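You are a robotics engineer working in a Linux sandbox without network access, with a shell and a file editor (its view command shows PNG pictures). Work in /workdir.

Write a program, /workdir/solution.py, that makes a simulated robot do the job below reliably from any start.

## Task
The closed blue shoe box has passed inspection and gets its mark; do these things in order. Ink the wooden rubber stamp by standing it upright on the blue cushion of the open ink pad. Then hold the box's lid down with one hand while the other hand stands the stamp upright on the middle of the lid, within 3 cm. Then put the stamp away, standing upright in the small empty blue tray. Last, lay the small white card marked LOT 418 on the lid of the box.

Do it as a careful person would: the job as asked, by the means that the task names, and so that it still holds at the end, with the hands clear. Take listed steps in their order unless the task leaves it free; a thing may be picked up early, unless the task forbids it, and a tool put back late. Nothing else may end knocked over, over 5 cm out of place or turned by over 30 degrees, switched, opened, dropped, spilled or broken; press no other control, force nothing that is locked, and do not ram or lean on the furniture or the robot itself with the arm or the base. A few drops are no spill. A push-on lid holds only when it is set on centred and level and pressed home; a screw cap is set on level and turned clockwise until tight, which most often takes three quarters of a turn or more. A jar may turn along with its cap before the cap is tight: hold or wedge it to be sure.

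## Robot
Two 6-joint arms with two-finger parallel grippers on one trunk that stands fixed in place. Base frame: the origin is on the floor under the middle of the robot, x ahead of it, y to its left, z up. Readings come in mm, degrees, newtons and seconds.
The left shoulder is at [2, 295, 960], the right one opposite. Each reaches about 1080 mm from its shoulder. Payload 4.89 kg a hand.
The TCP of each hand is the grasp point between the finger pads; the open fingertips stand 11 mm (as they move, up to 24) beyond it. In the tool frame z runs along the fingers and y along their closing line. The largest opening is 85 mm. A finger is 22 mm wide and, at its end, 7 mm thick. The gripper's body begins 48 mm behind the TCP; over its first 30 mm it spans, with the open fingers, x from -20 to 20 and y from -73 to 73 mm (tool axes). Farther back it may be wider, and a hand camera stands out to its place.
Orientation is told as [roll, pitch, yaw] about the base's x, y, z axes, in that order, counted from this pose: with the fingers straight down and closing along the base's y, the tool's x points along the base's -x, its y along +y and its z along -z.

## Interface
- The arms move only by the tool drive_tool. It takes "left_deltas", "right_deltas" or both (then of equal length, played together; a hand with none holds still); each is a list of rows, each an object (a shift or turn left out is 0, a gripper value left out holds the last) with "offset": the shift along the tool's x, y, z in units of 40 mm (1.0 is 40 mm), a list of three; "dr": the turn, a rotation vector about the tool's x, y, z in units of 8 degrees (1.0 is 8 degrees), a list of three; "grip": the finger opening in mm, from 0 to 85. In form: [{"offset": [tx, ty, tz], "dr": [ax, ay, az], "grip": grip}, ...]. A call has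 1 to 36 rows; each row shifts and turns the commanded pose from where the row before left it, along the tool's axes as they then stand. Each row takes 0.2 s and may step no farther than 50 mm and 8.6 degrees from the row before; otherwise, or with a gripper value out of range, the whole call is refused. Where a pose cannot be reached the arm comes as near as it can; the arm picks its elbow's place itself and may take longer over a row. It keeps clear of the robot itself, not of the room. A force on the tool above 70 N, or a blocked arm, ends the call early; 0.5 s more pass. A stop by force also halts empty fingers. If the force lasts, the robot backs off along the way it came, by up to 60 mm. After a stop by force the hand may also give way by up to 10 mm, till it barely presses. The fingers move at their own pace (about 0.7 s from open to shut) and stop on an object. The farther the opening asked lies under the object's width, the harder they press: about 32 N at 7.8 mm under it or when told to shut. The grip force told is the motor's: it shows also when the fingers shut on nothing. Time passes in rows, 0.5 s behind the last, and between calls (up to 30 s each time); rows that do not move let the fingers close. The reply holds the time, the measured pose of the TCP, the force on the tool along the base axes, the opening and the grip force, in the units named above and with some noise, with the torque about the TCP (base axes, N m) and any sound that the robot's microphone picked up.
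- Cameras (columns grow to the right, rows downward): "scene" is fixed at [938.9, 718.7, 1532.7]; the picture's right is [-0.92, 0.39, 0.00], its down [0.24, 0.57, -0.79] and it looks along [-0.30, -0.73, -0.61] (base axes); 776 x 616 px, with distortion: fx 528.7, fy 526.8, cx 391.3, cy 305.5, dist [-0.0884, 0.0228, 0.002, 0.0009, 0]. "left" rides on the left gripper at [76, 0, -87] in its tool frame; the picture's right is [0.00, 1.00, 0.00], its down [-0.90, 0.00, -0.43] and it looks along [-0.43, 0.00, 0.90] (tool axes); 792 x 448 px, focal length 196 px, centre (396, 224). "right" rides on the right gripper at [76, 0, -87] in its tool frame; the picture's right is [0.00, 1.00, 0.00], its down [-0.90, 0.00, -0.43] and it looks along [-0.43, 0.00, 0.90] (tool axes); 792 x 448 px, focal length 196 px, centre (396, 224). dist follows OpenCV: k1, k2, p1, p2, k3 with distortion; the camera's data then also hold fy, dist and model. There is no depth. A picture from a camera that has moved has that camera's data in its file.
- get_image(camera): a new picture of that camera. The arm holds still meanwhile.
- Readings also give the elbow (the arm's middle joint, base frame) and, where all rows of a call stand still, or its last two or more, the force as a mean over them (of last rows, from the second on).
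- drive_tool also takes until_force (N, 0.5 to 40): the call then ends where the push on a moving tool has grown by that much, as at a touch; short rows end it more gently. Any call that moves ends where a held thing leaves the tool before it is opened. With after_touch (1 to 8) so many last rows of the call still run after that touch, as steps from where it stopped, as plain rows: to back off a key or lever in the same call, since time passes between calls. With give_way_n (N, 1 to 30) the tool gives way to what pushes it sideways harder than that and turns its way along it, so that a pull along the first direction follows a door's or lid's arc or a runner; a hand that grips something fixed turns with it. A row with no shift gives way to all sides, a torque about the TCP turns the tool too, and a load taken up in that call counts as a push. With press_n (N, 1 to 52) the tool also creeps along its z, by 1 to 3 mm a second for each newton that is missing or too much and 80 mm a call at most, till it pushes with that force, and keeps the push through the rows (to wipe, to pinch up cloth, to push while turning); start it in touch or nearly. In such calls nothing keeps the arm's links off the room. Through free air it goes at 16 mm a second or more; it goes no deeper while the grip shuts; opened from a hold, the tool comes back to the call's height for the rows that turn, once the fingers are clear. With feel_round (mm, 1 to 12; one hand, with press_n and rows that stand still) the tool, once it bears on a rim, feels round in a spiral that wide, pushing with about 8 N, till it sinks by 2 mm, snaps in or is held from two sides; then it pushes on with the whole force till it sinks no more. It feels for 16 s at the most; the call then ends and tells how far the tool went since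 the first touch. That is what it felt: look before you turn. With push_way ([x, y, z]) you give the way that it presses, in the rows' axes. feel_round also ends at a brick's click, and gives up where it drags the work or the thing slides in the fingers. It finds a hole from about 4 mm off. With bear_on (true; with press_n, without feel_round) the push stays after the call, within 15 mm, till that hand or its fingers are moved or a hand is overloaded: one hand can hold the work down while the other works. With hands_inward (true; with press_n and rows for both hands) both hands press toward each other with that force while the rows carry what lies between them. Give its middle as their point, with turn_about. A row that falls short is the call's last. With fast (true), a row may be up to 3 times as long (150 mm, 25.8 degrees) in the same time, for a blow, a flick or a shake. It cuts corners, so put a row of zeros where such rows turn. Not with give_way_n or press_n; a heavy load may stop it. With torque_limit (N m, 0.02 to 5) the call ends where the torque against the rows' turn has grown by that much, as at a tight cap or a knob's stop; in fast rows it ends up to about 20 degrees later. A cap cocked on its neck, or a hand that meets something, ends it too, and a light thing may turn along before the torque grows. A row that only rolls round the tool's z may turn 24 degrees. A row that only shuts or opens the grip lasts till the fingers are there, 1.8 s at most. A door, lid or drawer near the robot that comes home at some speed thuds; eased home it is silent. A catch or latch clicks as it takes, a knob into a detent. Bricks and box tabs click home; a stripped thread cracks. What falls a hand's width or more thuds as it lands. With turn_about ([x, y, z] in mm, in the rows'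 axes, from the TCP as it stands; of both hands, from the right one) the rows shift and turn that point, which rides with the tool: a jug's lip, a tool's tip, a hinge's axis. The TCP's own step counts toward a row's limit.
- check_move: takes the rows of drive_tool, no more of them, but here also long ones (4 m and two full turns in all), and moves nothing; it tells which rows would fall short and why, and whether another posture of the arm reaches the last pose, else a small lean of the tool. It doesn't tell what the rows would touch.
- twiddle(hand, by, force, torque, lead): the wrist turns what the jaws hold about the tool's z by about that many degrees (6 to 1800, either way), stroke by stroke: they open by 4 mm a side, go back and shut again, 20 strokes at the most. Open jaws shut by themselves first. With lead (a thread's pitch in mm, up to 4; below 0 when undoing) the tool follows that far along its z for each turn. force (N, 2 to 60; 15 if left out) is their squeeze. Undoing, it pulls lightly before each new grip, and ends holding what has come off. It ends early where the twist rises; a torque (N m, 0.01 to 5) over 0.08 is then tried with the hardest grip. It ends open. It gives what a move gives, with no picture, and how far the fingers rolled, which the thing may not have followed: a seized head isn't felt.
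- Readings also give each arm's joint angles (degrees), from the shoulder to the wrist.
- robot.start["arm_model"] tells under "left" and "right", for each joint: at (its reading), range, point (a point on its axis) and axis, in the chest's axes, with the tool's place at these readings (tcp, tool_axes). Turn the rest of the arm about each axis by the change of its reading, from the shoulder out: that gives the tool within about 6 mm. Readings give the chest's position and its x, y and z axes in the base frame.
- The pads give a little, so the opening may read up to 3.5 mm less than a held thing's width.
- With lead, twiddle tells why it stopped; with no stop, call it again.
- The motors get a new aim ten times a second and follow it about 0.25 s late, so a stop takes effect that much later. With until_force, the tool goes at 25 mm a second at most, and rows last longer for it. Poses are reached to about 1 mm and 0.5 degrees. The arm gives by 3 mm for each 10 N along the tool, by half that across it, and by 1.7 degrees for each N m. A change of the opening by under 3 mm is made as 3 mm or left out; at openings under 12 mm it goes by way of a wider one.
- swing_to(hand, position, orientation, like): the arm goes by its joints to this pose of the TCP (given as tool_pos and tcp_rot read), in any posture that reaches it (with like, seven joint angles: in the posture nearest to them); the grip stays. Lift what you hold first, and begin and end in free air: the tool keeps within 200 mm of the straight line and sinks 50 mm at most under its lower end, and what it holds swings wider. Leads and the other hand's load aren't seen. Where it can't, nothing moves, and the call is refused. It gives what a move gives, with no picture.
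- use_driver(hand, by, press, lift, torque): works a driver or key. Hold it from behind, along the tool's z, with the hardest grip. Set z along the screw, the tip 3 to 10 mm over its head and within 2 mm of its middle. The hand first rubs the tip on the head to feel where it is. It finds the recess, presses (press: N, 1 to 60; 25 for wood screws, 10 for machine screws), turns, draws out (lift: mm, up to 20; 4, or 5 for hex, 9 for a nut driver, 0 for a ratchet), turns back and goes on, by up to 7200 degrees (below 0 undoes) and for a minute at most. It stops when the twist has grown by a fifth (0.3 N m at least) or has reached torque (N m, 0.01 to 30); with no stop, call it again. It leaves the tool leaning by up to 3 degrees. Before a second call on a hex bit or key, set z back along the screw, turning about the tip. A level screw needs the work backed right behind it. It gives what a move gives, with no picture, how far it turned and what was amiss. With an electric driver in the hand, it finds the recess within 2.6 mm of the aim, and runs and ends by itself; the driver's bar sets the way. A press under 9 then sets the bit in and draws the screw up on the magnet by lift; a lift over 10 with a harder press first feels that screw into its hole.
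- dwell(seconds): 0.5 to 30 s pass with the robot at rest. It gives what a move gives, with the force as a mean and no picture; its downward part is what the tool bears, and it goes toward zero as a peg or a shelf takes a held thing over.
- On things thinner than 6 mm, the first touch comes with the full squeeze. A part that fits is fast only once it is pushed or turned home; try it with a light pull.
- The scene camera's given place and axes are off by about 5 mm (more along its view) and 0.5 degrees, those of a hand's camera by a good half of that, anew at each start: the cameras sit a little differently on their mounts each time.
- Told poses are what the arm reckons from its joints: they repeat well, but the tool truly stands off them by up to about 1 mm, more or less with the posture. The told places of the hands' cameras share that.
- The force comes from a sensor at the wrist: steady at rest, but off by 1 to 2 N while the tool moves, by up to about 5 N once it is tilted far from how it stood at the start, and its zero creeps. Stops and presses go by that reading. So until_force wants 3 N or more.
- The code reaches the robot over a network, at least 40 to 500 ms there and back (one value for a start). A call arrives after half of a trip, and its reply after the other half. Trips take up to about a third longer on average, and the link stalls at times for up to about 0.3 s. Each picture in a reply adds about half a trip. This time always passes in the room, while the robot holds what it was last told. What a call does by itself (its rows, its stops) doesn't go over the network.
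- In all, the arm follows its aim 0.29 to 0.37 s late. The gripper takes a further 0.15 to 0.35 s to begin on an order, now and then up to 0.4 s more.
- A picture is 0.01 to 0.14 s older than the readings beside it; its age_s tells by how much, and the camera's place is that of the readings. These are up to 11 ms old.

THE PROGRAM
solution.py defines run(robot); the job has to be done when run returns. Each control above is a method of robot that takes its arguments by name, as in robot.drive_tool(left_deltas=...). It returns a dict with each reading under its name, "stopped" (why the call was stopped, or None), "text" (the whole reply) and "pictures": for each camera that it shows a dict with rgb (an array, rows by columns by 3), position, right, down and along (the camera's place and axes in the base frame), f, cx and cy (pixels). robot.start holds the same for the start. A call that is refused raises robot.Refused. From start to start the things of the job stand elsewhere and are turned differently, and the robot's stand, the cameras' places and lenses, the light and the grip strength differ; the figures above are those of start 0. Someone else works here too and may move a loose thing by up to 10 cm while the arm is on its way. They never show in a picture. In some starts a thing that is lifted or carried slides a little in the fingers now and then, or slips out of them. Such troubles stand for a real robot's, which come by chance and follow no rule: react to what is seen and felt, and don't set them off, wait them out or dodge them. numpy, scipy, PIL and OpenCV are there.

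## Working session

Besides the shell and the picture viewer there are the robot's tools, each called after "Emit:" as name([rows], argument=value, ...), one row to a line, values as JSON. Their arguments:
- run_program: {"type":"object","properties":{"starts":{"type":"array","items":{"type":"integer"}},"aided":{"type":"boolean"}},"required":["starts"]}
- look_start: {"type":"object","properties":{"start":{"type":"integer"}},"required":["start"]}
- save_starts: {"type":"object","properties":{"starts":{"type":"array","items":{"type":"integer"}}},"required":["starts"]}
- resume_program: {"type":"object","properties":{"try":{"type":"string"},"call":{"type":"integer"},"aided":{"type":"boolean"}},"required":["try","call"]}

Start 0 reads:
t: 0.0
left_tool_pos: [365.3, 131.0, 1269.9]
left_tcp_rot: [0.1, 0.0, 0.0]
left_wrist_force: [0.0, 0.0, 0.0]
left_ft_torque: [0.0, 0.0, 0.0]
left_opening: 85.1
left_finger_force: 0.0
left_joint angles: [24.9, -9.5, 0.0, 79.7, 70.2, 90.1, 24.9]
left_elbow: [-7.2, 443.0, 1379.2]
right_tool_pos: [365.9, -128.2, 1276.9]
right_tcp_rot: [0.0, -0.1, 0.0]
right_wrist_force: [0.0, 0.0, 0.0]
right_ft_torque: [0.0, 0.0, 0.0]
right_opening: 85.1
right_finger_force: 0.1
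right_joint angles: [25.2, -8.9, 0.0, 78.2, 69.3, 90.0, 25.2]
right_elbow: [-3.0, -442.0, 1380.1]
chest position: [-0.1, 0.1, 960.0]
chest axes: [[1.0, 0.0, 0.0], [0.0, 1.0, 0.0], [0.0, 0.0, 1.0]]
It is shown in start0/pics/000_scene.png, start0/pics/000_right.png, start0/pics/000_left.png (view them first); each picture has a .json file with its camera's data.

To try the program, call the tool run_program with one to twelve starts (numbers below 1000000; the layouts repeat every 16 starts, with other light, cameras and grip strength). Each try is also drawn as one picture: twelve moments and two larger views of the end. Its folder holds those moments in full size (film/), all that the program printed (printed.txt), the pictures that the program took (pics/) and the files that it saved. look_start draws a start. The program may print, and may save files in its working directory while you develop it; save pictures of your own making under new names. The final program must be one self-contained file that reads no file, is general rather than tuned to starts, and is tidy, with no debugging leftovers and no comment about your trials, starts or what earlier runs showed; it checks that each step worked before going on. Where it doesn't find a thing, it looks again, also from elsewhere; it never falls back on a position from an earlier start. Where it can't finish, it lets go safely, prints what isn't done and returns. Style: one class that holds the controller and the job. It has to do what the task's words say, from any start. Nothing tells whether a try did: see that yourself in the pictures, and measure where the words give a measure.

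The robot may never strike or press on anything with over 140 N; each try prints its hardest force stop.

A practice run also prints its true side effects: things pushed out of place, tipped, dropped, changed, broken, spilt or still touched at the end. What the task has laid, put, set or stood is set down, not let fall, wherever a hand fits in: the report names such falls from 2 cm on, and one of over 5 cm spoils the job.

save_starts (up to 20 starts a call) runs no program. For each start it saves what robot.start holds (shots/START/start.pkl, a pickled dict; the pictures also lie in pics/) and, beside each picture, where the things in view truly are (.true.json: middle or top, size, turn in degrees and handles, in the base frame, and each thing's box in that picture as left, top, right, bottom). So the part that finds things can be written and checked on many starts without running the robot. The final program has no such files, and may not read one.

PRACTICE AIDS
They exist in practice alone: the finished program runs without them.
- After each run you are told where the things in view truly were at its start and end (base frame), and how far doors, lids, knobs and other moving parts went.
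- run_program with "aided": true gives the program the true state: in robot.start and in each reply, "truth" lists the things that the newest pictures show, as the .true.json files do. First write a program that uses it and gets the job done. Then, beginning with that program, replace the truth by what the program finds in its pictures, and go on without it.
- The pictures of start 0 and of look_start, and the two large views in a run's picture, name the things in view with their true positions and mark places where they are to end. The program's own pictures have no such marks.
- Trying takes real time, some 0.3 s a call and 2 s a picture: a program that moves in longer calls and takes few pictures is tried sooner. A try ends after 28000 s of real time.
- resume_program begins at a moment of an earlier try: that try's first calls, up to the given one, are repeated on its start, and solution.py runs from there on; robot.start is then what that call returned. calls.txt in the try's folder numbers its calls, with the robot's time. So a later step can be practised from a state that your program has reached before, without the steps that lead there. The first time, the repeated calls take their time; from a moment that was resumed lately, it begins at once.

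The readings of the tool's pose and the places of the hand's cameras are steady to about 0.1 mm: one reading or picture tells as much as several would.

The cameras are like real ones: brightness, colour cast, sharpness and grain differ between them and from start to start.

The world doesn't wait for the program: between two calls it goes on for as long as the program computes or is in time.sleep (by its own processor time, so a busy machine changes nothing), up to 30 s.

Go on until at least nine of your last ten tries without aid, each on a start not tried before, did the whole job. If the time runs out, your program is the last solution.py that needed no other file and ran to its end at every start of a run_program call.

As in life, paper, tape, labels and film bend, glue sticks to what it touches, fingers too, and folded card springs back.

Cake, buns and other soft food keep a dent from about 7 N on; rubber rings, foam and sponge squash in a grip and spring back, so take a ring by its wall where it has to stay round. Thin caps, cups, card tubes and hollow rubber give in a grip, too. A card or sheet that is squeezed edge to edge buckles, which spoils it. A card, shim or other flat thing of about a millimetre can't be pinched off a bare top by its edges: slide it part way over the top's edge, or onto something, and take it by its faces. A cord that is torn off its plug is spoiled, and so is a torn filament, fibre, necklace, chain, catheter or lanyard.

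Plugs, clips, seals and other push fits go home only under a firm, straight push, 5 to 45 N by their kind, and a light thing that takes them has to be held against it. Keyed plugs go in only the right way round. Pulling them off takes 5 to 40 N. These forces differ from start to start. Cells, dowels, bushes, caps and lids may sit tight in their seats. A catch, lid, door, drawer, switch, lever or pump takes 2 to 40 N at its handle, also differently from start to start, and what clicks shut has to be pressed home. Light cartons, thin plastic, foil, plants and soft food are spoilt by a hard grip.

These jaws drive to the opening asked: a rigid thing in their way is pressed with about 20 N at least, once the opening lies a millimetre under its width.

```bash
cd /workdir; ls -laR . | head -50; cat start0/pics/*.json; nproc; free -g; python3 -c "import cv2, scipy, numpy; print(cv2.__version__, scipy.__version__, numpy.__version__)"; pip list 2>/dev/null
```

```text
.:
total 16
drwxr-xr-x  4 agent agent 4096 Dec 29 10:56 .
drwxr-xr-x 22 root  root  4096 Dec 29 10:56 ..
drwxr-xr-x  2 agent agent 4096 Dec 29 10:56 pics
drwxr-xr-x  3 agent agent 4096 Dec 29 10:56 start0

./pics:
total 8
drwxr-xr-x 2 agent agent 4096 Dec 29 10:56 .
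drwxr-xr-x 4 agent agent 4096 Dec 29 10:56 ..

./start0:
total 12
drwxr-xr-x 3 agent agent 4096 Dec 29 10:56 .
drwxr-xr-x 4 agent agent 4096 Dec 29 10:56 ..
drwxr-xr-x 2 agent agent 4096 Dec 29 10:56 pics

./start0/pics:
total 1464
drwxr-xr-x 2 agent agent   4096 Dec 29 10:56 .
drwxr-xr-x 3 agent agent   4096 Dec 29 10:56 ..
-rw-r--r-- 1 agent agent    193 Jan  1  1970 000_left.json
-rw-r--r-- 1 agent agent 470573 Jan  1  1970 000_left.png
-rw-r--r-- 1 agent agent    193 Jan  1  1970 000_right.json
-rw-r--r-- 1 agent agent 424172 Jan  1  1970 000_right.png
-rw-r--r-- 1 agent agent    271 Jan  1  1970 000_scene.json
-rw-r--r-- 1 agent agent 580940 Jan  1  1970 000_scene.png
{"position": [289.0, 131.2, 1357.3], "right": [0.0002, 1.0, 0.0008], "down": [0.9023, -0.0005, 0.4311], "along": [0.4311, 0.0007, -0.9023], "f": 196.3, "cx": 396.0, "cy": 224.0, "age_s": 0.027}{"position": [289.2, -128.0, 1363.2], "right": [-0.0011, 1.0, 0.0001], "down": [0.9021, 0.001, 0.4316], "along": [0.4316, 0.0006, -0.9021], "f": 196.3, "cx": 396.0, "cy": 224.0, "age_s": 0.041}{"position": [938.9, 718.7, 1532.7], "right": [-0.9229, 0.385, 0.0], "down": [0.236, 0.5656, -0.7902], "along": [-0.3042, -0.7293, -0.6128], "f": 528.7, "cx": 391.3, "cy": 305.5, "fy": 526.8, "dist": [-0.0884, 0.0228, 0.002, 0.0009, 0], "model": "radial", "age_s": 0.021}2
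               total        used        free      shared  buff/cache   available
Mem:               3           0           3           0           0           3
Swap:              0           0           0
4.12.0 1.16.1 2.3.5
```

View /workdir/start0/pics/000_scene.png

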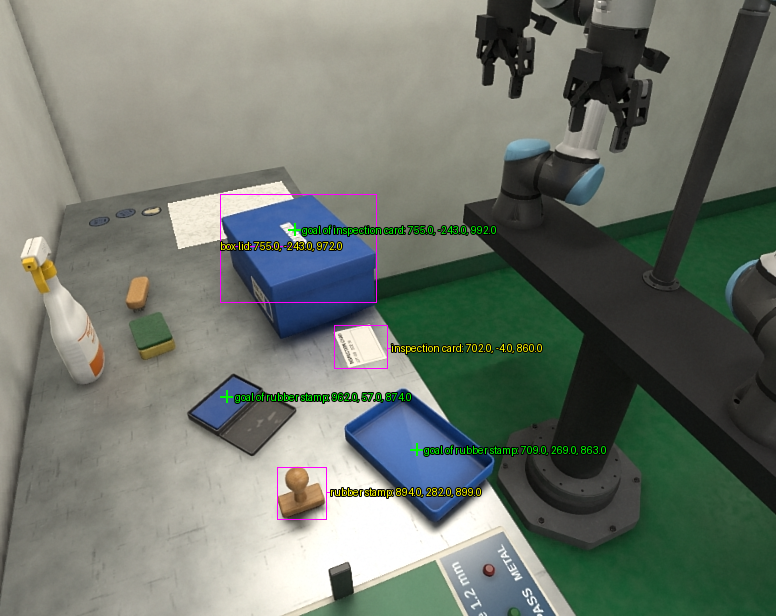

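View /workdir/start0/pics/000_right.png

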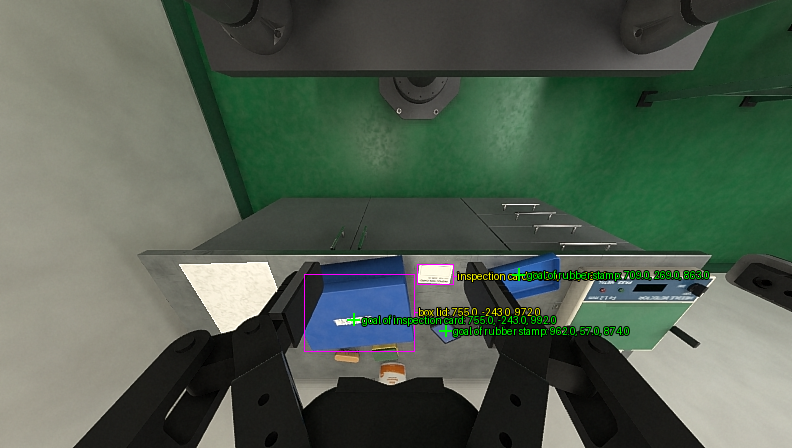

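View /workdir/start0/pics/000_left.png

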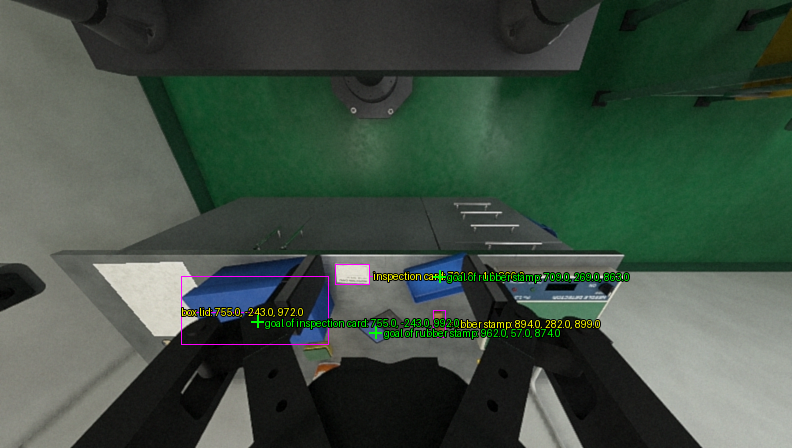

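Emit:
save_starts(starts=[0,1,2,3,4,5,6,7,8,9,10,11,12,13,14,15])

```text
shots/0: start.pkl, pics/000_scene.true.json, pics/000_right.true.json, pics/000_left.true.json
shots/1: start.pkl, pics/000_scene.true.json, pics/000_right.true.json, pics/000_left.true.json
shots/2: start.pkl, pics/000_scene.true.json, pics/000_right.true.json, pics/000_left.true.json
shots/3: start.pkl, pics/000_scene.true.json, pics/000_right.true.json, pics/000_left.true.json
shots/4: start.pkl, pics/000_scene.true.json, pics/000_right.true.json, pics/000_left.true.json
shots/5: start.pkl, pics/000_scene.true.json, pics/000_right.true.json, pics/000_left.true.json
shots/6: start.pkl, pics/000_scene.true.json, pics/000_right.true.json, pics/000_left.true.json
shots/7: start.pkl, pics/000_scene.true.json, pics/000_right.true.json, pics/000_left.true.json
shots/8: start.pkl, pics/000_scene.true.json, pics/000_right.true.json, pics/000_left.true.json
shots/9: start.pkl, pics/000_scene.true.json, pics/000_right.true.json, pics/000_left.true.json
shots/10: start.pkl, pics/000_scene.true.json, pics/000_right.true.json, pics/000_left.true.json
shots/11: start.pkl, pics/000_scene.true.json, pics/000_right.true.json, pics/000_left.true.json
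shots/12: start.pkl, pics/000_scene.true.json, pics/000_right.true.json, pics/000_left.true.json
shots/13: start.pkl, pics/000_scene.true.json, pics/000_right.true.json, pics/000_left.true.json
shots/14: start.pkl, pics/000_scene.true.json, pics/000_right.true.json, pics/000_left.true.json
shots/15: start.pkl, pics/000_scene.true.json, pics/000_right.true.json, pics/000_left.true.json
```

```bash
cd /workdir; ls shots/0/pics; cat shots/0/pics/000_scene.true.json; echo; cat shots/0/pics/000_left.true.json; echo; python3 -c "
import pickle
d=pickle.load(open('shots/0/start.pkl','rb'))
for k,v in d.items():
    if k=='pictures':
        for c,p in v.items(): print(c,{kk:(vv if kk!='rgb' else vv.shape) for kk,vv in p.items()})
    else: print(k,repr(v))
"
python3 -c "
from PIL import Image
for g in range(4):
    W=Image.new('RGB',(776*2,616*2))
    for i in range(4):
        W.paste(Image.open(f'shots/{g*4+i}/pics/000_scene.png'),((i%2)*776,(i//2)*616))
    W.save(f'/tmp/m{g}.png')
"
```

```text
000_left.json
000_left.png
000_left.true.json
000_right.json
000_right.png
000_right.true.json
000_scene.json
000_scene.png
000_scene.true.json
{"time_s": 0.0, "things": [{"name": "rubber stamp", "centre": [894.0, 282.0, 899.0], "size": [62.0, 32.0, 78.0], "yaw": 0.0, "tilt": 0, "foot_top_z": [860.0, 938.0], "handles": [[894.0, 282.0, 921.0]], "box": [277, 467, 326, 519]}, {"name": "ink pad", "top": [962.0, 57.0, 874.0], "size": [96.0, 58.0], "yaw": 36.0}, {"name": "box lid", "centre": [755.0, -243.0, 972.0], "size": [309.0, 219.0, 36.0], "yaw": 98.0, "tilt": 0, "foot_top_z": [954.0, 990.0], "box": [220, 194, 376, 302]}, {"name": "sachet tray", "top": [709.0, 269.0, 863.0], "size": [120.0, 190.0], "yaw": -161.0}, {"name": "inspection card", "centre": [702.0, -4.0, 860.0], "size": [105.0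, 74.0, 1.0], "yaw": -93.0, "tilt": 0, "foot_top_z": [860.0, 861.0], "box": [334, 325, 387, 368]}]}
{"time_s": 0.0, "things": [{"name": "rubber stamp", "centre": [894.0, 282.0, 899.0], "size": [62.0, 32.0, 78.0], "yaw": 0.0, "tilt": 0, "foot_top_z": [860.0, 938.0], "handles": [[894.0, 282.0, 921.0]], "box": [433, 310, 445, 337]}, {"name": "ink pad", "top": [962.0, 57.0, 874.0], "size": [96.0, 58.0], "yaw": 36.0}, {"name": "box lid", "centre": [755.0, -243.0, 972.0], "size": [309.0, 219.0, 36.0], "yaw": 98.0, "tilt": 0, "foot_top_z": [954.0, 990.0], "box": [181, 276, 328, 344]}, {"name": "sachet tray", "top": [709.0, 269.0, 863.0], "size": [120.0, 190.0], "yaw": -161.0}, {"name": "inspection card", "centre": [702.0, -4.0, 860.0], "size": [105.0, 74.0, 1.0], "yaw": -93.0, "tilt": 0, "foot_top_z": [860.0, 861.0], "box": [335, 264, 369, 284]}]}
stopped None
text 't: 0.0\nleft_tool_pos: [365.3, 131.0, 1269.9]\nleft_tcp_rot: [0.1, 0.0, 0.0]\nleft_wrist_force: [0.0, 0.0, 0.0]\nleft_ft_torque: [0.0, 0.0, 0.0]\nleft_opening: 85.1\nleft_finger_force: 0.0\nleft_joint angles: [24.9, -9.5, 0.0, 79.7, 70.2, 90.1, 24.9]\nleft_elbow: [-7.2, 443.0, 1379.2]\nright_tool_pos: [365.9, -128.2, 1276.9]\nright_tcp_rot: [0.0, -0.1, 0.0]\nright_wrist_force: [0.0, 0.0, 0.0]\nright_ft_torque: [0.0, 0.0, 0.0]\nright_opening: 85.1\nright_finger_force: 0.1\nright_joint angles: [25.2, -8.9, 0.0, 78.2, 69.3, 90.0, 25.2]\nright_elbow: [-3.0, -442.0, 1380.1]\nchest position: [-0.1, 0.1, 960.0]\nchest axes: [[1.0, 0.0, 0.0], [0.0, 1.0, 0.0], [0.0, 0.0, 1.0]]'
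t 0.0
left_tool_pos [365.3, 131.0, 1269.9]
left_tcp_rot [0.1, 0.0, 0.0]
left_wrist_force [0.0, 0.0, 0.0]
left_ft_torque [0.0, 0.0, 0.0]
left_opening 85.1
left_finger_force 0.0
left_joint angles [24.9, -9.5, 0.0, 79.7, 70.2, 90.1, 24.9]
left_elbow [-7.2, 443.0, 1379.2]
right_tool_pos [365.9, -128.2, 1276.9]
right_tcp_rot [0.0, -0.1, 0.0]
right_wrist_force [0.0, 0.0, 0.0]
right_ft_torque [0.0, 0.0, 0.0]
right_opening 85.1
right_finger_force 0.1
right_joint angles [25.2, -8.9, 0.0, 78.2, 69.3, 90.0, 25.2]
right_elbow [-3.0, -442.0, 1380.1]
chest position [-0.1, 0.1, 960.0]
chest axes [[1.0, 0.0, 0.0], [0.0, 1.0, 0.0], [0.0, 0.0, 1.0]]
scene {'position': array([ 938.9,  718.7, 1532.7]), 'right': array([-0.9229,  0.385 ,  0.    ]), 'down': array([ 0.236 ,  0.5656, -0.7902]), 'along': array([-0.3042, -0.7293, -0.6128]), 'f': 528.7, 'cx': 391.3, 'cy': 305.5, 'fy': 526.8, 'dist': array([-0.0884,  0.0228,  0.002 ,  0.0009,  0.    ]), 'model': 'radial', 'age_s': 0.021, 'rgb': (616, 776, 3)}
right {'position': array([ 289.2, -128. , 1363.2]), 'right': array([-1.1e-03,  1.0e+00,  1.0e-04]), 'down': array([0.9021, 0.001 , 0.4316]), 'along': array([ 4.316e-01,  6.000e-04, -9.021e-01]), 'f': 196.3, 'cx': 396.0, 'cy': 224.0, 'age_s': 0.041, 'rgb': (448, 792, 3)}
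left {'position': array([ 289. ,  131.2, 1357.3]), 'right': array([2.e-04, 1.e+00, 8.e-04]), 'down': array([ 9.023e-01, -5.000e-04,  4.311e-01]), 'along': array([ 4.311e-01,  7.000e-04, -9.023e-01]), 'f': 196.3, 'cx': 396.0, 'cy': 224.0, 'age_s': 0.027, 'rgb': (448, 792, 3)}
arm_model {'left': {'at': [24.9, -9.51, 0.0, 79.67, 70.16, 90.08, 24.86], 'range': [[-170.0, 170.0], [-95.0, 112.0], [0.0, 0.0], [2.0, 164.0], [-66.0, 273.0], [-170.0, 170.0], [-175.0, 175.0]], 'point': [[60.0, 420.0, 0.0], [1.9, 294.8, 0.0], [1.9, 294.8, 0.0], [-6.6, 443.2, 419.2], [327.8, 288.0, 552.2], [274.3, 172.8, 552.2], [365.1, 130.8, 452.2]], 'axis': [[0.0, 0.0, -1.0], [0.4211, 0.907, 0.0], [0.0, 0.0, 0.0], [0.4211, 0.907, 0.0], [-0.4211, -0.907, 0.0], [0.907, -0.4211, 0.0001], [-0.0007, -0.0012, 1.0]], 'slides': [False, False, False, False, False, False, False], 'tcp': [365.2, 131.0, 310.2], 'tool_axes': [[-1.0, 0.0007, -0.0007], [0.0007, 1.0, 0.0012], [0.0007, 0.0012, -1.0]]}, 'right': {'at': [25.21, -8.93, 0.0, 78.17, 69.33, 90.0, 25.16], 'range': [[-170.0, 170.0], [-95.0, 112.0], [0.0, 0.0], [2.0, 164.0], [-66.0, 273.0], [-170.0, 170.0], [-175.0, 175.0]], 'point': [[60.0, -420.0, 0.0], [1.2, -295.1, 0.0], [1.2, -295.1, 0.0], [-2.6, -441.8, 419.9], [329.0, -285.6, 558.8], [274.9, -170.7, 558.8], [365.5, -128.1, 458.9]], 'axis': [[0.0, 0.0, 1.0], [-0.4259, 0.9048, 0.0], [0.0, 0.0, 0.0], [-0.4259, 0.9048, 0.0], [0.4259, -0.9048, 0.0], [-0.9048, -0.4259, -0.0015], [0.0013, 0.0006, -1.0]], 'slides': [False, False, False, False, False, False, False], 'tcp': [365.7, -128.0, 316.9], 'tool_axes': [[-1.0, -0.0008, -0.0013], [-0.0008, 1.0, 0.0006], [0.0013, 0.0006, -1.0]]}}
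```

View /tmp/m0.png

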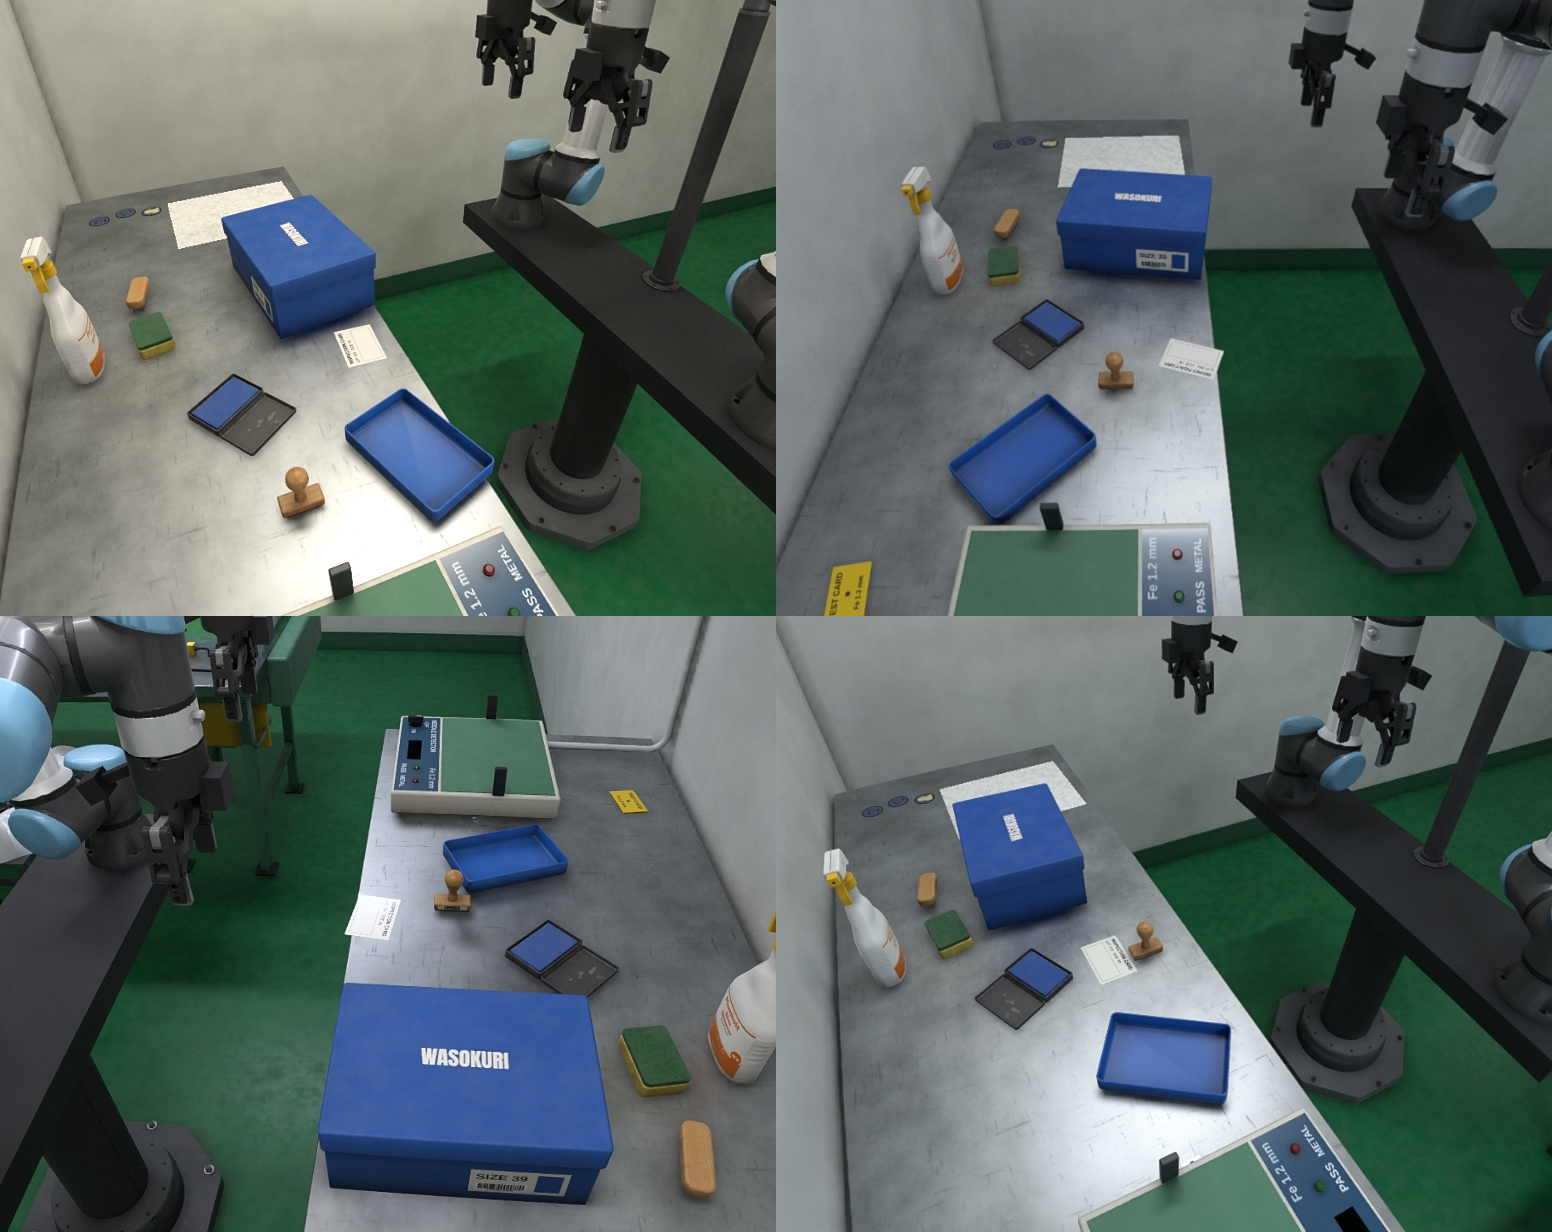

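View /tmp/m1.png

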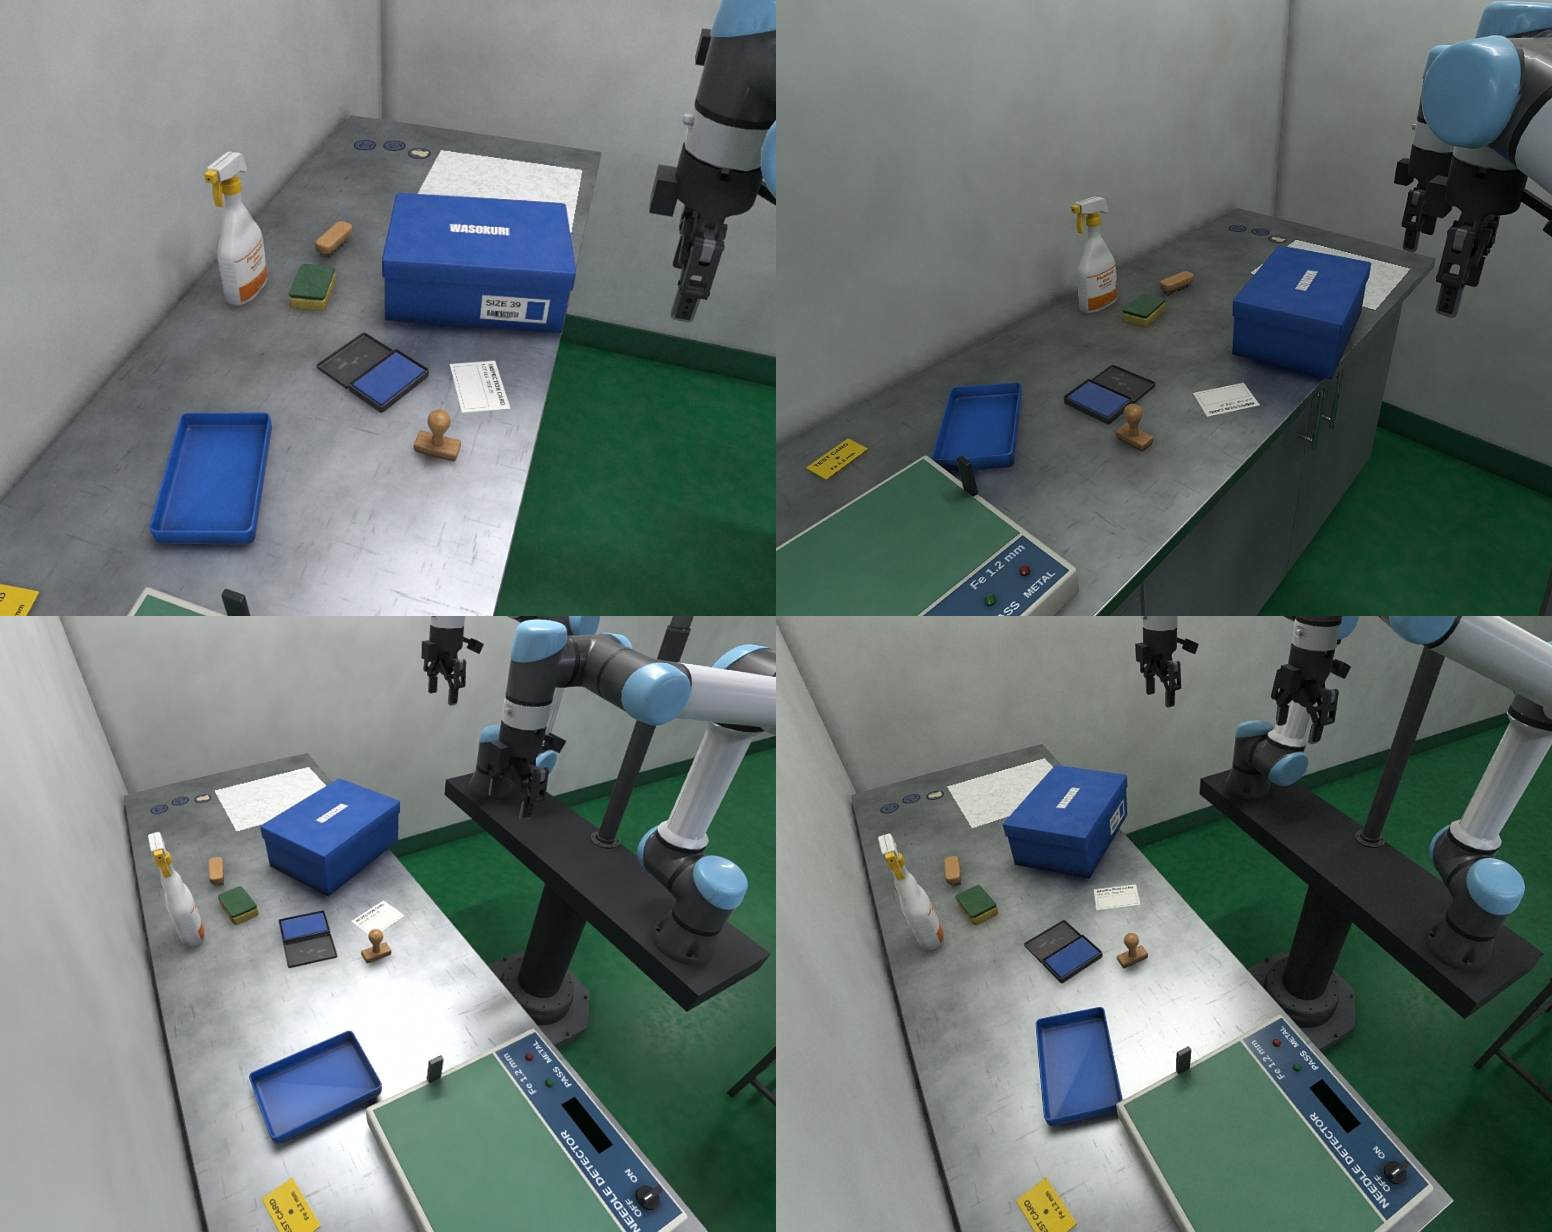

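View /tmp/m2.png

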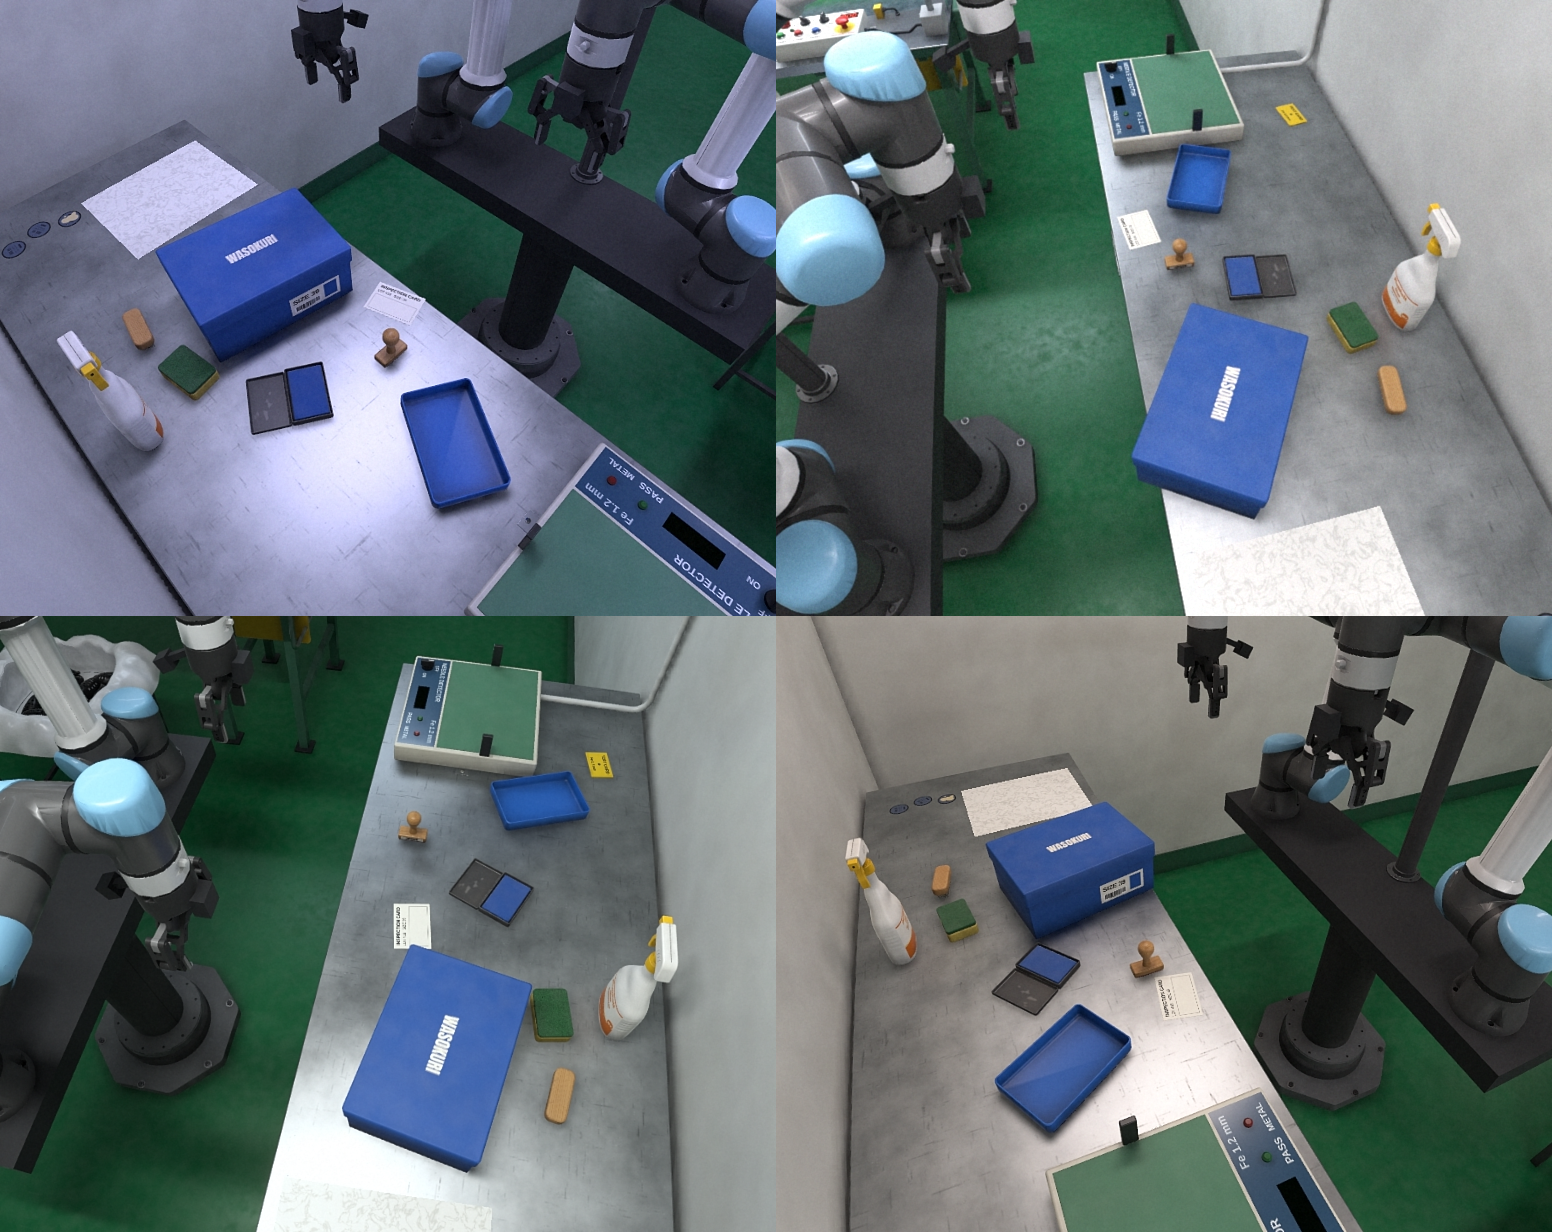

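View /tmp/m3.png

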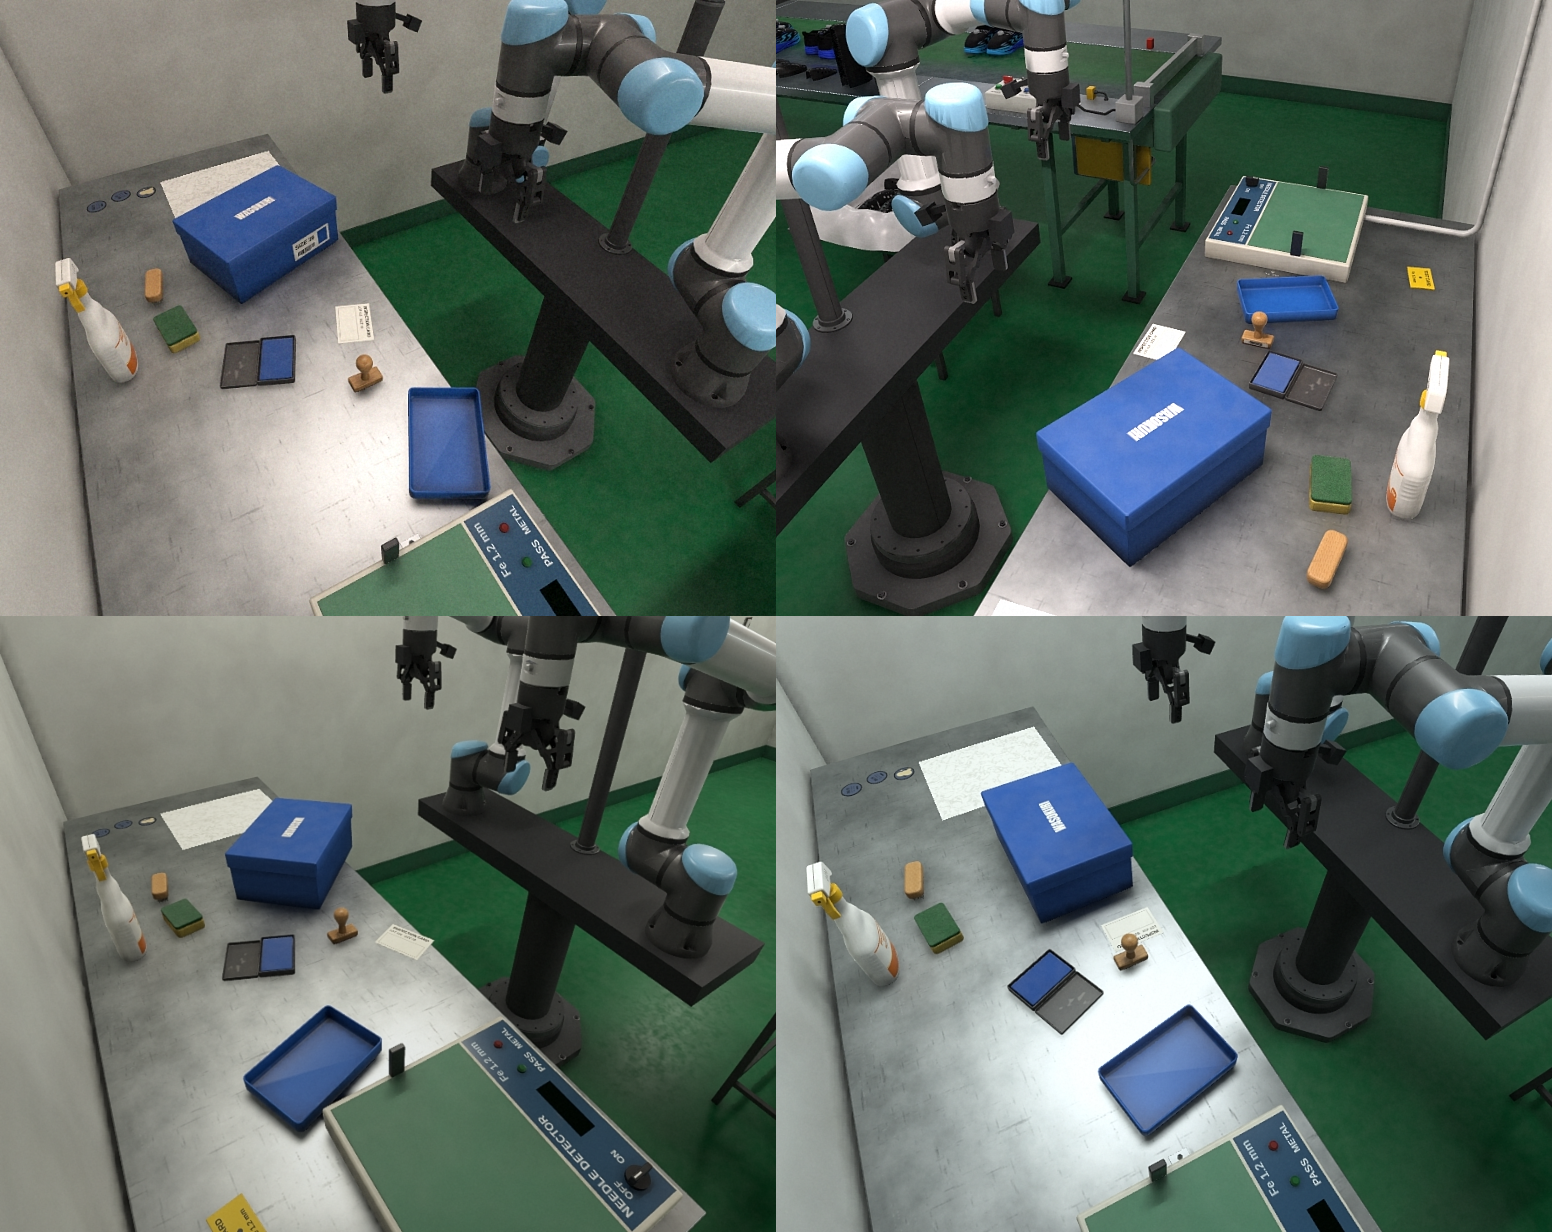

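```bash
cd /workdir; python3 -c "
import pickle,json
for s in range(16):
    d=pickle.load(open(f'shots/{s}/start.pkl','rb'))
    T={}
    for c in ['scene','left','right']:
        for t in json.load(open(f'shots/{s}/pics/000_{c}.true.json'))['things']: T.setdefault(t['name'],t)
    print(s, d['left_tool_pos'], d['right_tool_pos'], d['left_tcp_rot'], d['chest position'], d['pictures']['scene']['position'], d['pictures']['left']['f'], d['pictures']['left']['rgb'].shape)
    for n,t in T.items(): print('    ',n,t.get('centre',t.get('top')),t['size'],t['yaw'])
"
python3 -c "
from PIL import Image
W=Image.new('RGB',(792*2,448*3))
for i,s in enumerate([1,6,8,9,13,15]):
    W.paste(Image.open(f'shots/{s}/pics/000_left.png'),((i%2)*792,(i//2)*448))
W.save(f'/tmp/m0.png')
"
```

```text
0 [365.3, 131.0, 1269.9] [365.9, -128.2, 1276.9] [0.1, 0.0, 0.0] [-0.1, 0.1, 960.0] [ 938.9  718.7 1532.7] 196.3 (448, 792, 3)
     rubber stamp [894.0, 282.0, 899.0] [62.0, 32.0, 78.0] 0.0
     ink pad [962.0, 57.0, 874.0] [96.0, 58.0] 36.0
     box lid [755.0, -243.0, 972.0] [309.0, 219.0, 36.0] 98.0
     sachet tray [709.0, 269.0, 863.0] [120.0, 190.0] -161.0
     inspection card [702.0, -4.0, 860.0] [105.0, 74.0, 1.0] -93.0
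1 [417.9, 223.9, 1280.2] [444.6, -167.1, 1208.9] [0.0, -0.1, 0.0] [0.0, -0.0, 960.0] [ 741.4  864.7 1672.8] 196.3 (448, 792, 3)
     rubber stamp [814.0, 200.0, 899.0] [62.0, 32.0, 78.0] 0.0
     ink pad [945.0, 52.0, 874.0] [96.0, 58.0] -41.0
     box lid [777.0, -208.0, 972.0] [309.0, 219.0, 36.0] 172.0
     sachet tray [953.0, 357.0, 863.0] [120.0, 190.0] 135.0
     inspection card [676.0, 143.0, 860.0] [105.0, 74.0, 1.0] -20.0
2 [431.6, 196.3, 1233.2] [454.0, -137.0, 1190.0] [0.0, 0.0, 0.0] [-0.0, -0.1, 959.9] [ 703.5 -697.7 1624.6] 196.3 (448, 792, 3)
     rubber stamp [746.0, 203.0, 899.0] [62.0, 32.0, 78.0] 0.0
     ink pad [893.0, 99.0, 874.0] [96.0, 58.0] -134.0
     box lid [755.0, -217.0, 972.0] [309.0, 219.0, 36.0] 0.0
     sachet tray [842.0, 332.0, 863.0] [120.0, 190.0] -68.0
     inspection card [613.0, 167.0, 860.0] [105.0, 74.0, 1.0] -98.0
     shoe box [755.0, -217.0, 923.0] [301.0, 211.0, 126.0] 0.0
3 [375.0, 99.1, 1240.7] [493.8, -265.0, 1204.1] [0.0, -0.1, 0.0] [-0.1, 0.1, 960.0] [ 993.4  663.8 1606.7] 196.3 (448, 792, 3)
     rubber stamp [732.0, 31.0, 899.0] [62.0, 32.0, 78.0] 0.0
     ink pad [936.0, 3.0, 874.0] [96.0, 58.0] -62.0
     box lid [884.0, -306.0, 972.0] [309.0, 219.0, 36.0] -93.0
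     sachet tray [801.0, 263.0, 863.0] [120.0, 190.0] 57.0
     inspection card [804.0, 17.0, 860.0] [105.0, 74.0, 1.0] 91.0
4 [463.3, 101.4, 1215.9] [429.4, -201.9, 1262.1] [0.0, 0.0, 0.0] [0.1, -0.0, 960.0] [ 565.6  745.3 1649.8] 196.3 (448, 792, 3)
     rubber stamp [711.0, 104.0, 899.0] [62.0, 32.0, 78.0] 0.0
     ink pad [818.0, 1.0, 874.0] [96.0, 58.0] -114.0
     box lid [749.0, -276.0, 972.0] [309.0, 219.0, 36.0] -168.0
     sachet tray [979.0, 254.0, 863.0] [120.0, 190.0] 19.0
     inspection card [684.0, -39.0, 860.0] [105.0, 74.0, 1.0] 115.0
5 [376.1, 94.4, 1260.2] [512.9, -226.5, 1186.1] [0.0, 0.1, 0.0] [-0.1, -0.0, 959.9] [ 261.7  770.7 1578.6] 196.3 (448, 792, 3)
     rubber stamp [808.0, 171.0, 899.0] [62.0, 32.0, 78.0] 0.0
     ink pad [927.0, 135.0, 874.0] [96.0, 58.0] -177.0
     box lid [750.0, -327.0, 972.0] [309.0, 219.0, 36.0] 102.0
     sachet tray [1036.0, 319.0, 863.0] [120.0, 190.0] 45.0
     inspection card [748.0, -23.0, 860.0] [105.0, 74.0, 1.0] 56.0
     shoe box [750.0, -327.0, 923.0] [301.0, 211.0, 126.0] 102.0
6 [522.3, 202.4, 1200.3] [432.9, -194.0, 1260.0] [0.0, -0.1, 0.0] [0.1, 0.0, 960.1] [1069.8  807.  1663.9] 196.3 (448, 792, 3)
     rubber stamp [784.0, 163.0, 899.0] [62.0, 32.0, 78.0] 0.0
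     ink pad [899.0, 16.0, 874.0] [96.0, 58.0] -10.0
     box lid [722.0, -229.0, 972.0] [309.0, 219.0, 36.0] 27.0
     sachet tray [1013.0, 398.0, 863.0] [120.0, 190.0] 91.0
     inspection card [730.0, 59.0, 860.0] [105.0, 74.0, 1.0] -163.0
7 [382.3, 66.0, 1272.5] [473.4, -300.3, 1230.4] [0.0, 0.0, 0.0] [0.0, 0.2, 959.9] [1068.2  715.3 1670. ] 196.3 (448, 792, 3)
     rubber stamp [776.0, 102.0, 899.0] [62.0, 32.0, 78.0] 0.0
     ink pad [888.0, 40.0, 874.0] [96.0, 58.0] -168.0
     box lid [710.0, -366.0, 972.0] [309.0, 219.0, 36.0] -136.0
     sachet tray [979.0, 275.0, 863.0] [120.0, 190.0] -17.0
     inspection card [717.0, -91.0, 860.0] [105.0, 74.0, 1.0] 160.0
     shoe box [710.0, -366.0, 923.0] [301.0, 211.0, 126.0] -136.0
8 [446.9, 158.1, 1236.7] [544.9, -281.9, 1199.3] [0.0, 0.0, -0.1] [0.1, 0.1, 959.9] [1099.4  442.3 1721.9] 196.3 (448, 792, 3)
     rubber stamp [723.0, 59.0, 899.0] [62.0, 32.0, 78.0] 0.0
     ink pad [888.0, 15.0, 874.0] [96.0, 58.0] -121.0
     box lid [799.0, -236.0, 972.0] [309.0, 219.0, 36.0] 171.0
     sachet tray [776.0, 258.0, 863.0] [120.0, 190.0] 150.0
     inspection card [630.0, -23.0, 860.0] [105.0, 74.0, 1.0] 109.0
     shoe box [799.0, -236.0, 923.0] [301.0, 211.0, 126.0] 171.0
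9 [435.4, 188.3, 1267.3] [362.4, -137.6, 1282.7] [0.0, 0.0, 0.0] [-0.1, 0.2, 960.0] [ 542.  -637.5 1850.8] 196.3 (448, 792, 3)
     rubber stamp [712.0, 118.0, 899.0] [62.0, 32.0, 78.0] 0.0
     ink pad [837.0, 51.0, 874.0] [96.0, 58.0] -96.0
     box lid [710.0, -260.0, 972.0] [309.0, 219.0, 36.0] -120.0
     sachet tray [812.0, 357.0, 864.0] [120.0, 190.0] -21.0
     inspection card [641.0, 235.0, 860.0] [105.0, 74.0, 1.0] 98.0
10 [450.9, 149.2, 1244.8] [511.7, -229.4, 1193.7] [0.1, -0.2, 0.0] [0.2, -0.1, 959.8] [ 846.6 -577.3 1902.8] 196.3 (448, 792, 3)
     rubber stamp [753.0, 262.0, 899.0] [62.0, 32.0, 78.0] 0.0
     ink pad [970.0, 127.0, 874.0] [96.0, 58.0] 65.0
     box lid [875.0, -250.0, 972.0] [309.0, 219.0, 36.0] -101.0
     sachet tray [1024.0, 409.0, 863.0] [120.0, 190.0] -68.0
     inspection card [787.0, 33.0, 860.0] [105.0, 74.0, 1.0] 100.0
11 [418.0, 224.1, 1271.2] [434.2, -191.3, 1249.6] [0.0, -0.1, 0.0] [-0.1, 0.1, 959.9] [ 906.6  747.8 1627.4] 196.3 (448, 792, 3)
     rubber stamp [683.0, 109.0, 899.0] [62.0, 32.0, 78.0] 0.0
     ink pad [864.0, 29.0, 874.0] [96.0, 58.0] -51.0
     box lid [746.0, -195.0, 972.0] [309.0, 219.0, 36.0] -168.0
     sachet tray [888.0, 266.0, 863.0] [120.0, 190.0] -59.0
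     inspection card [652.0, 193.0, 860.0] [105.0, 74.0, 1.0] -102.0
12 [458.9, 121.1, 1193.7] [475.0, -297.4, 1242.4] [0.0, 0.0, 0.1] [-0.0, 0.0, 959.9] [ 936.7  633.4 1668.5] 196.3 (448, 792, 3)
     rubber stamp [721.0, 125.0, 899.0] [62.0, 32.0, 78.0] 0.0
     ink pad [856.0, 0.0, 874.0] [96.0, 58.0] -112.0
     box lid [772.0, -341.0, 972.0] [309.0, 219.0, 36.0] -160.0
     sachet tray [655.0, 309.0, 863.0] [120.0, 190.0] -28.0
     inspection card [677.0, -23.0, 860.0] [105.0, 74.0, 1.0] 70.0
13 [447.0, 158.0, 1243.6] [513.3, -225.1, 1195.9] [0.0, 0.0, 0.0] [0.1, 0.0, 960.1] [ 1081.1 -1018.4  1838.8] 196.3 (448, 792, 3)
     rubber stamp [866.0, 168.0, 899.0] [62.0, 32.0, 78.0] 0.0
     ink pad [925.0, 77.0, 874.0] [96.0, 58.0] -97.0
     box lid [790.0, -232.0, 972.0] [309.0, 219.0, 36.0] -118.0
     sachet tray [894.0, 316.0, 863.0] [120.0, 190.0] 114.0
     inspection card [677.0, 103.0, 860.0] [105.0, 74.0, 1.0] 88.0
     shoe box [790.0, -232.0, 923.0] [301.0, 211.0, 126.0] -118.0
14 [501.0, 251.2, 1239.9] [437.7, -181.9, 1261.3] [0.0, 0.0, 0.0] [0.0, -0.1, 960.1] [1129.3  813.8 1555.9] 196.3 (448, 792, 3)
     rubber stamp [782.0, 62.0, 899.0] [62.0, 32.0, 78.0] 0.0
     ink pad [929.0, 52.0, 874.0] [96.0, 58.0] -113.0
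     box lid [758.0, -236.0, 972.0] [309.0, 219.0, 36.0] 47.0
     sachet tray [976.0, 341.0, 863.0] [120.0, 190.0] -69.0
     inspection card [675.0, 144.0, 860.0] [105.0, 74.0, 1.0] 116.0
15 [529.7, 183.3, 1175.7] [533.2, -171.5, 1187.3] [0.0, 0.1, 0.0] [0.0, -0.1, 960.0] [ 936.6  632.5 1702.6] 196.3 (448, 792, 3)
     rubber stamp [753.0, 117.0, 899.0] [62.0, 32.0, 78.0] 0.0
     ink pad [922.0, 85.0, 874.0] [96.0, 58.0] 24.0
     box lid [779.0, -200.0, 972.0] [309.0, 219.0, 36.0] -88.0
     sachet tray [791.0, 346.0, 863.0] [120.0, 190.0] -79.0
     inspection card [720.0, 50.0, 860.0] [105.0, 74.0, 1.0] 0.0
     shoe box [779.0, -200.0, 923.0] [301.0, 211.0, 126.0] -88.0
```

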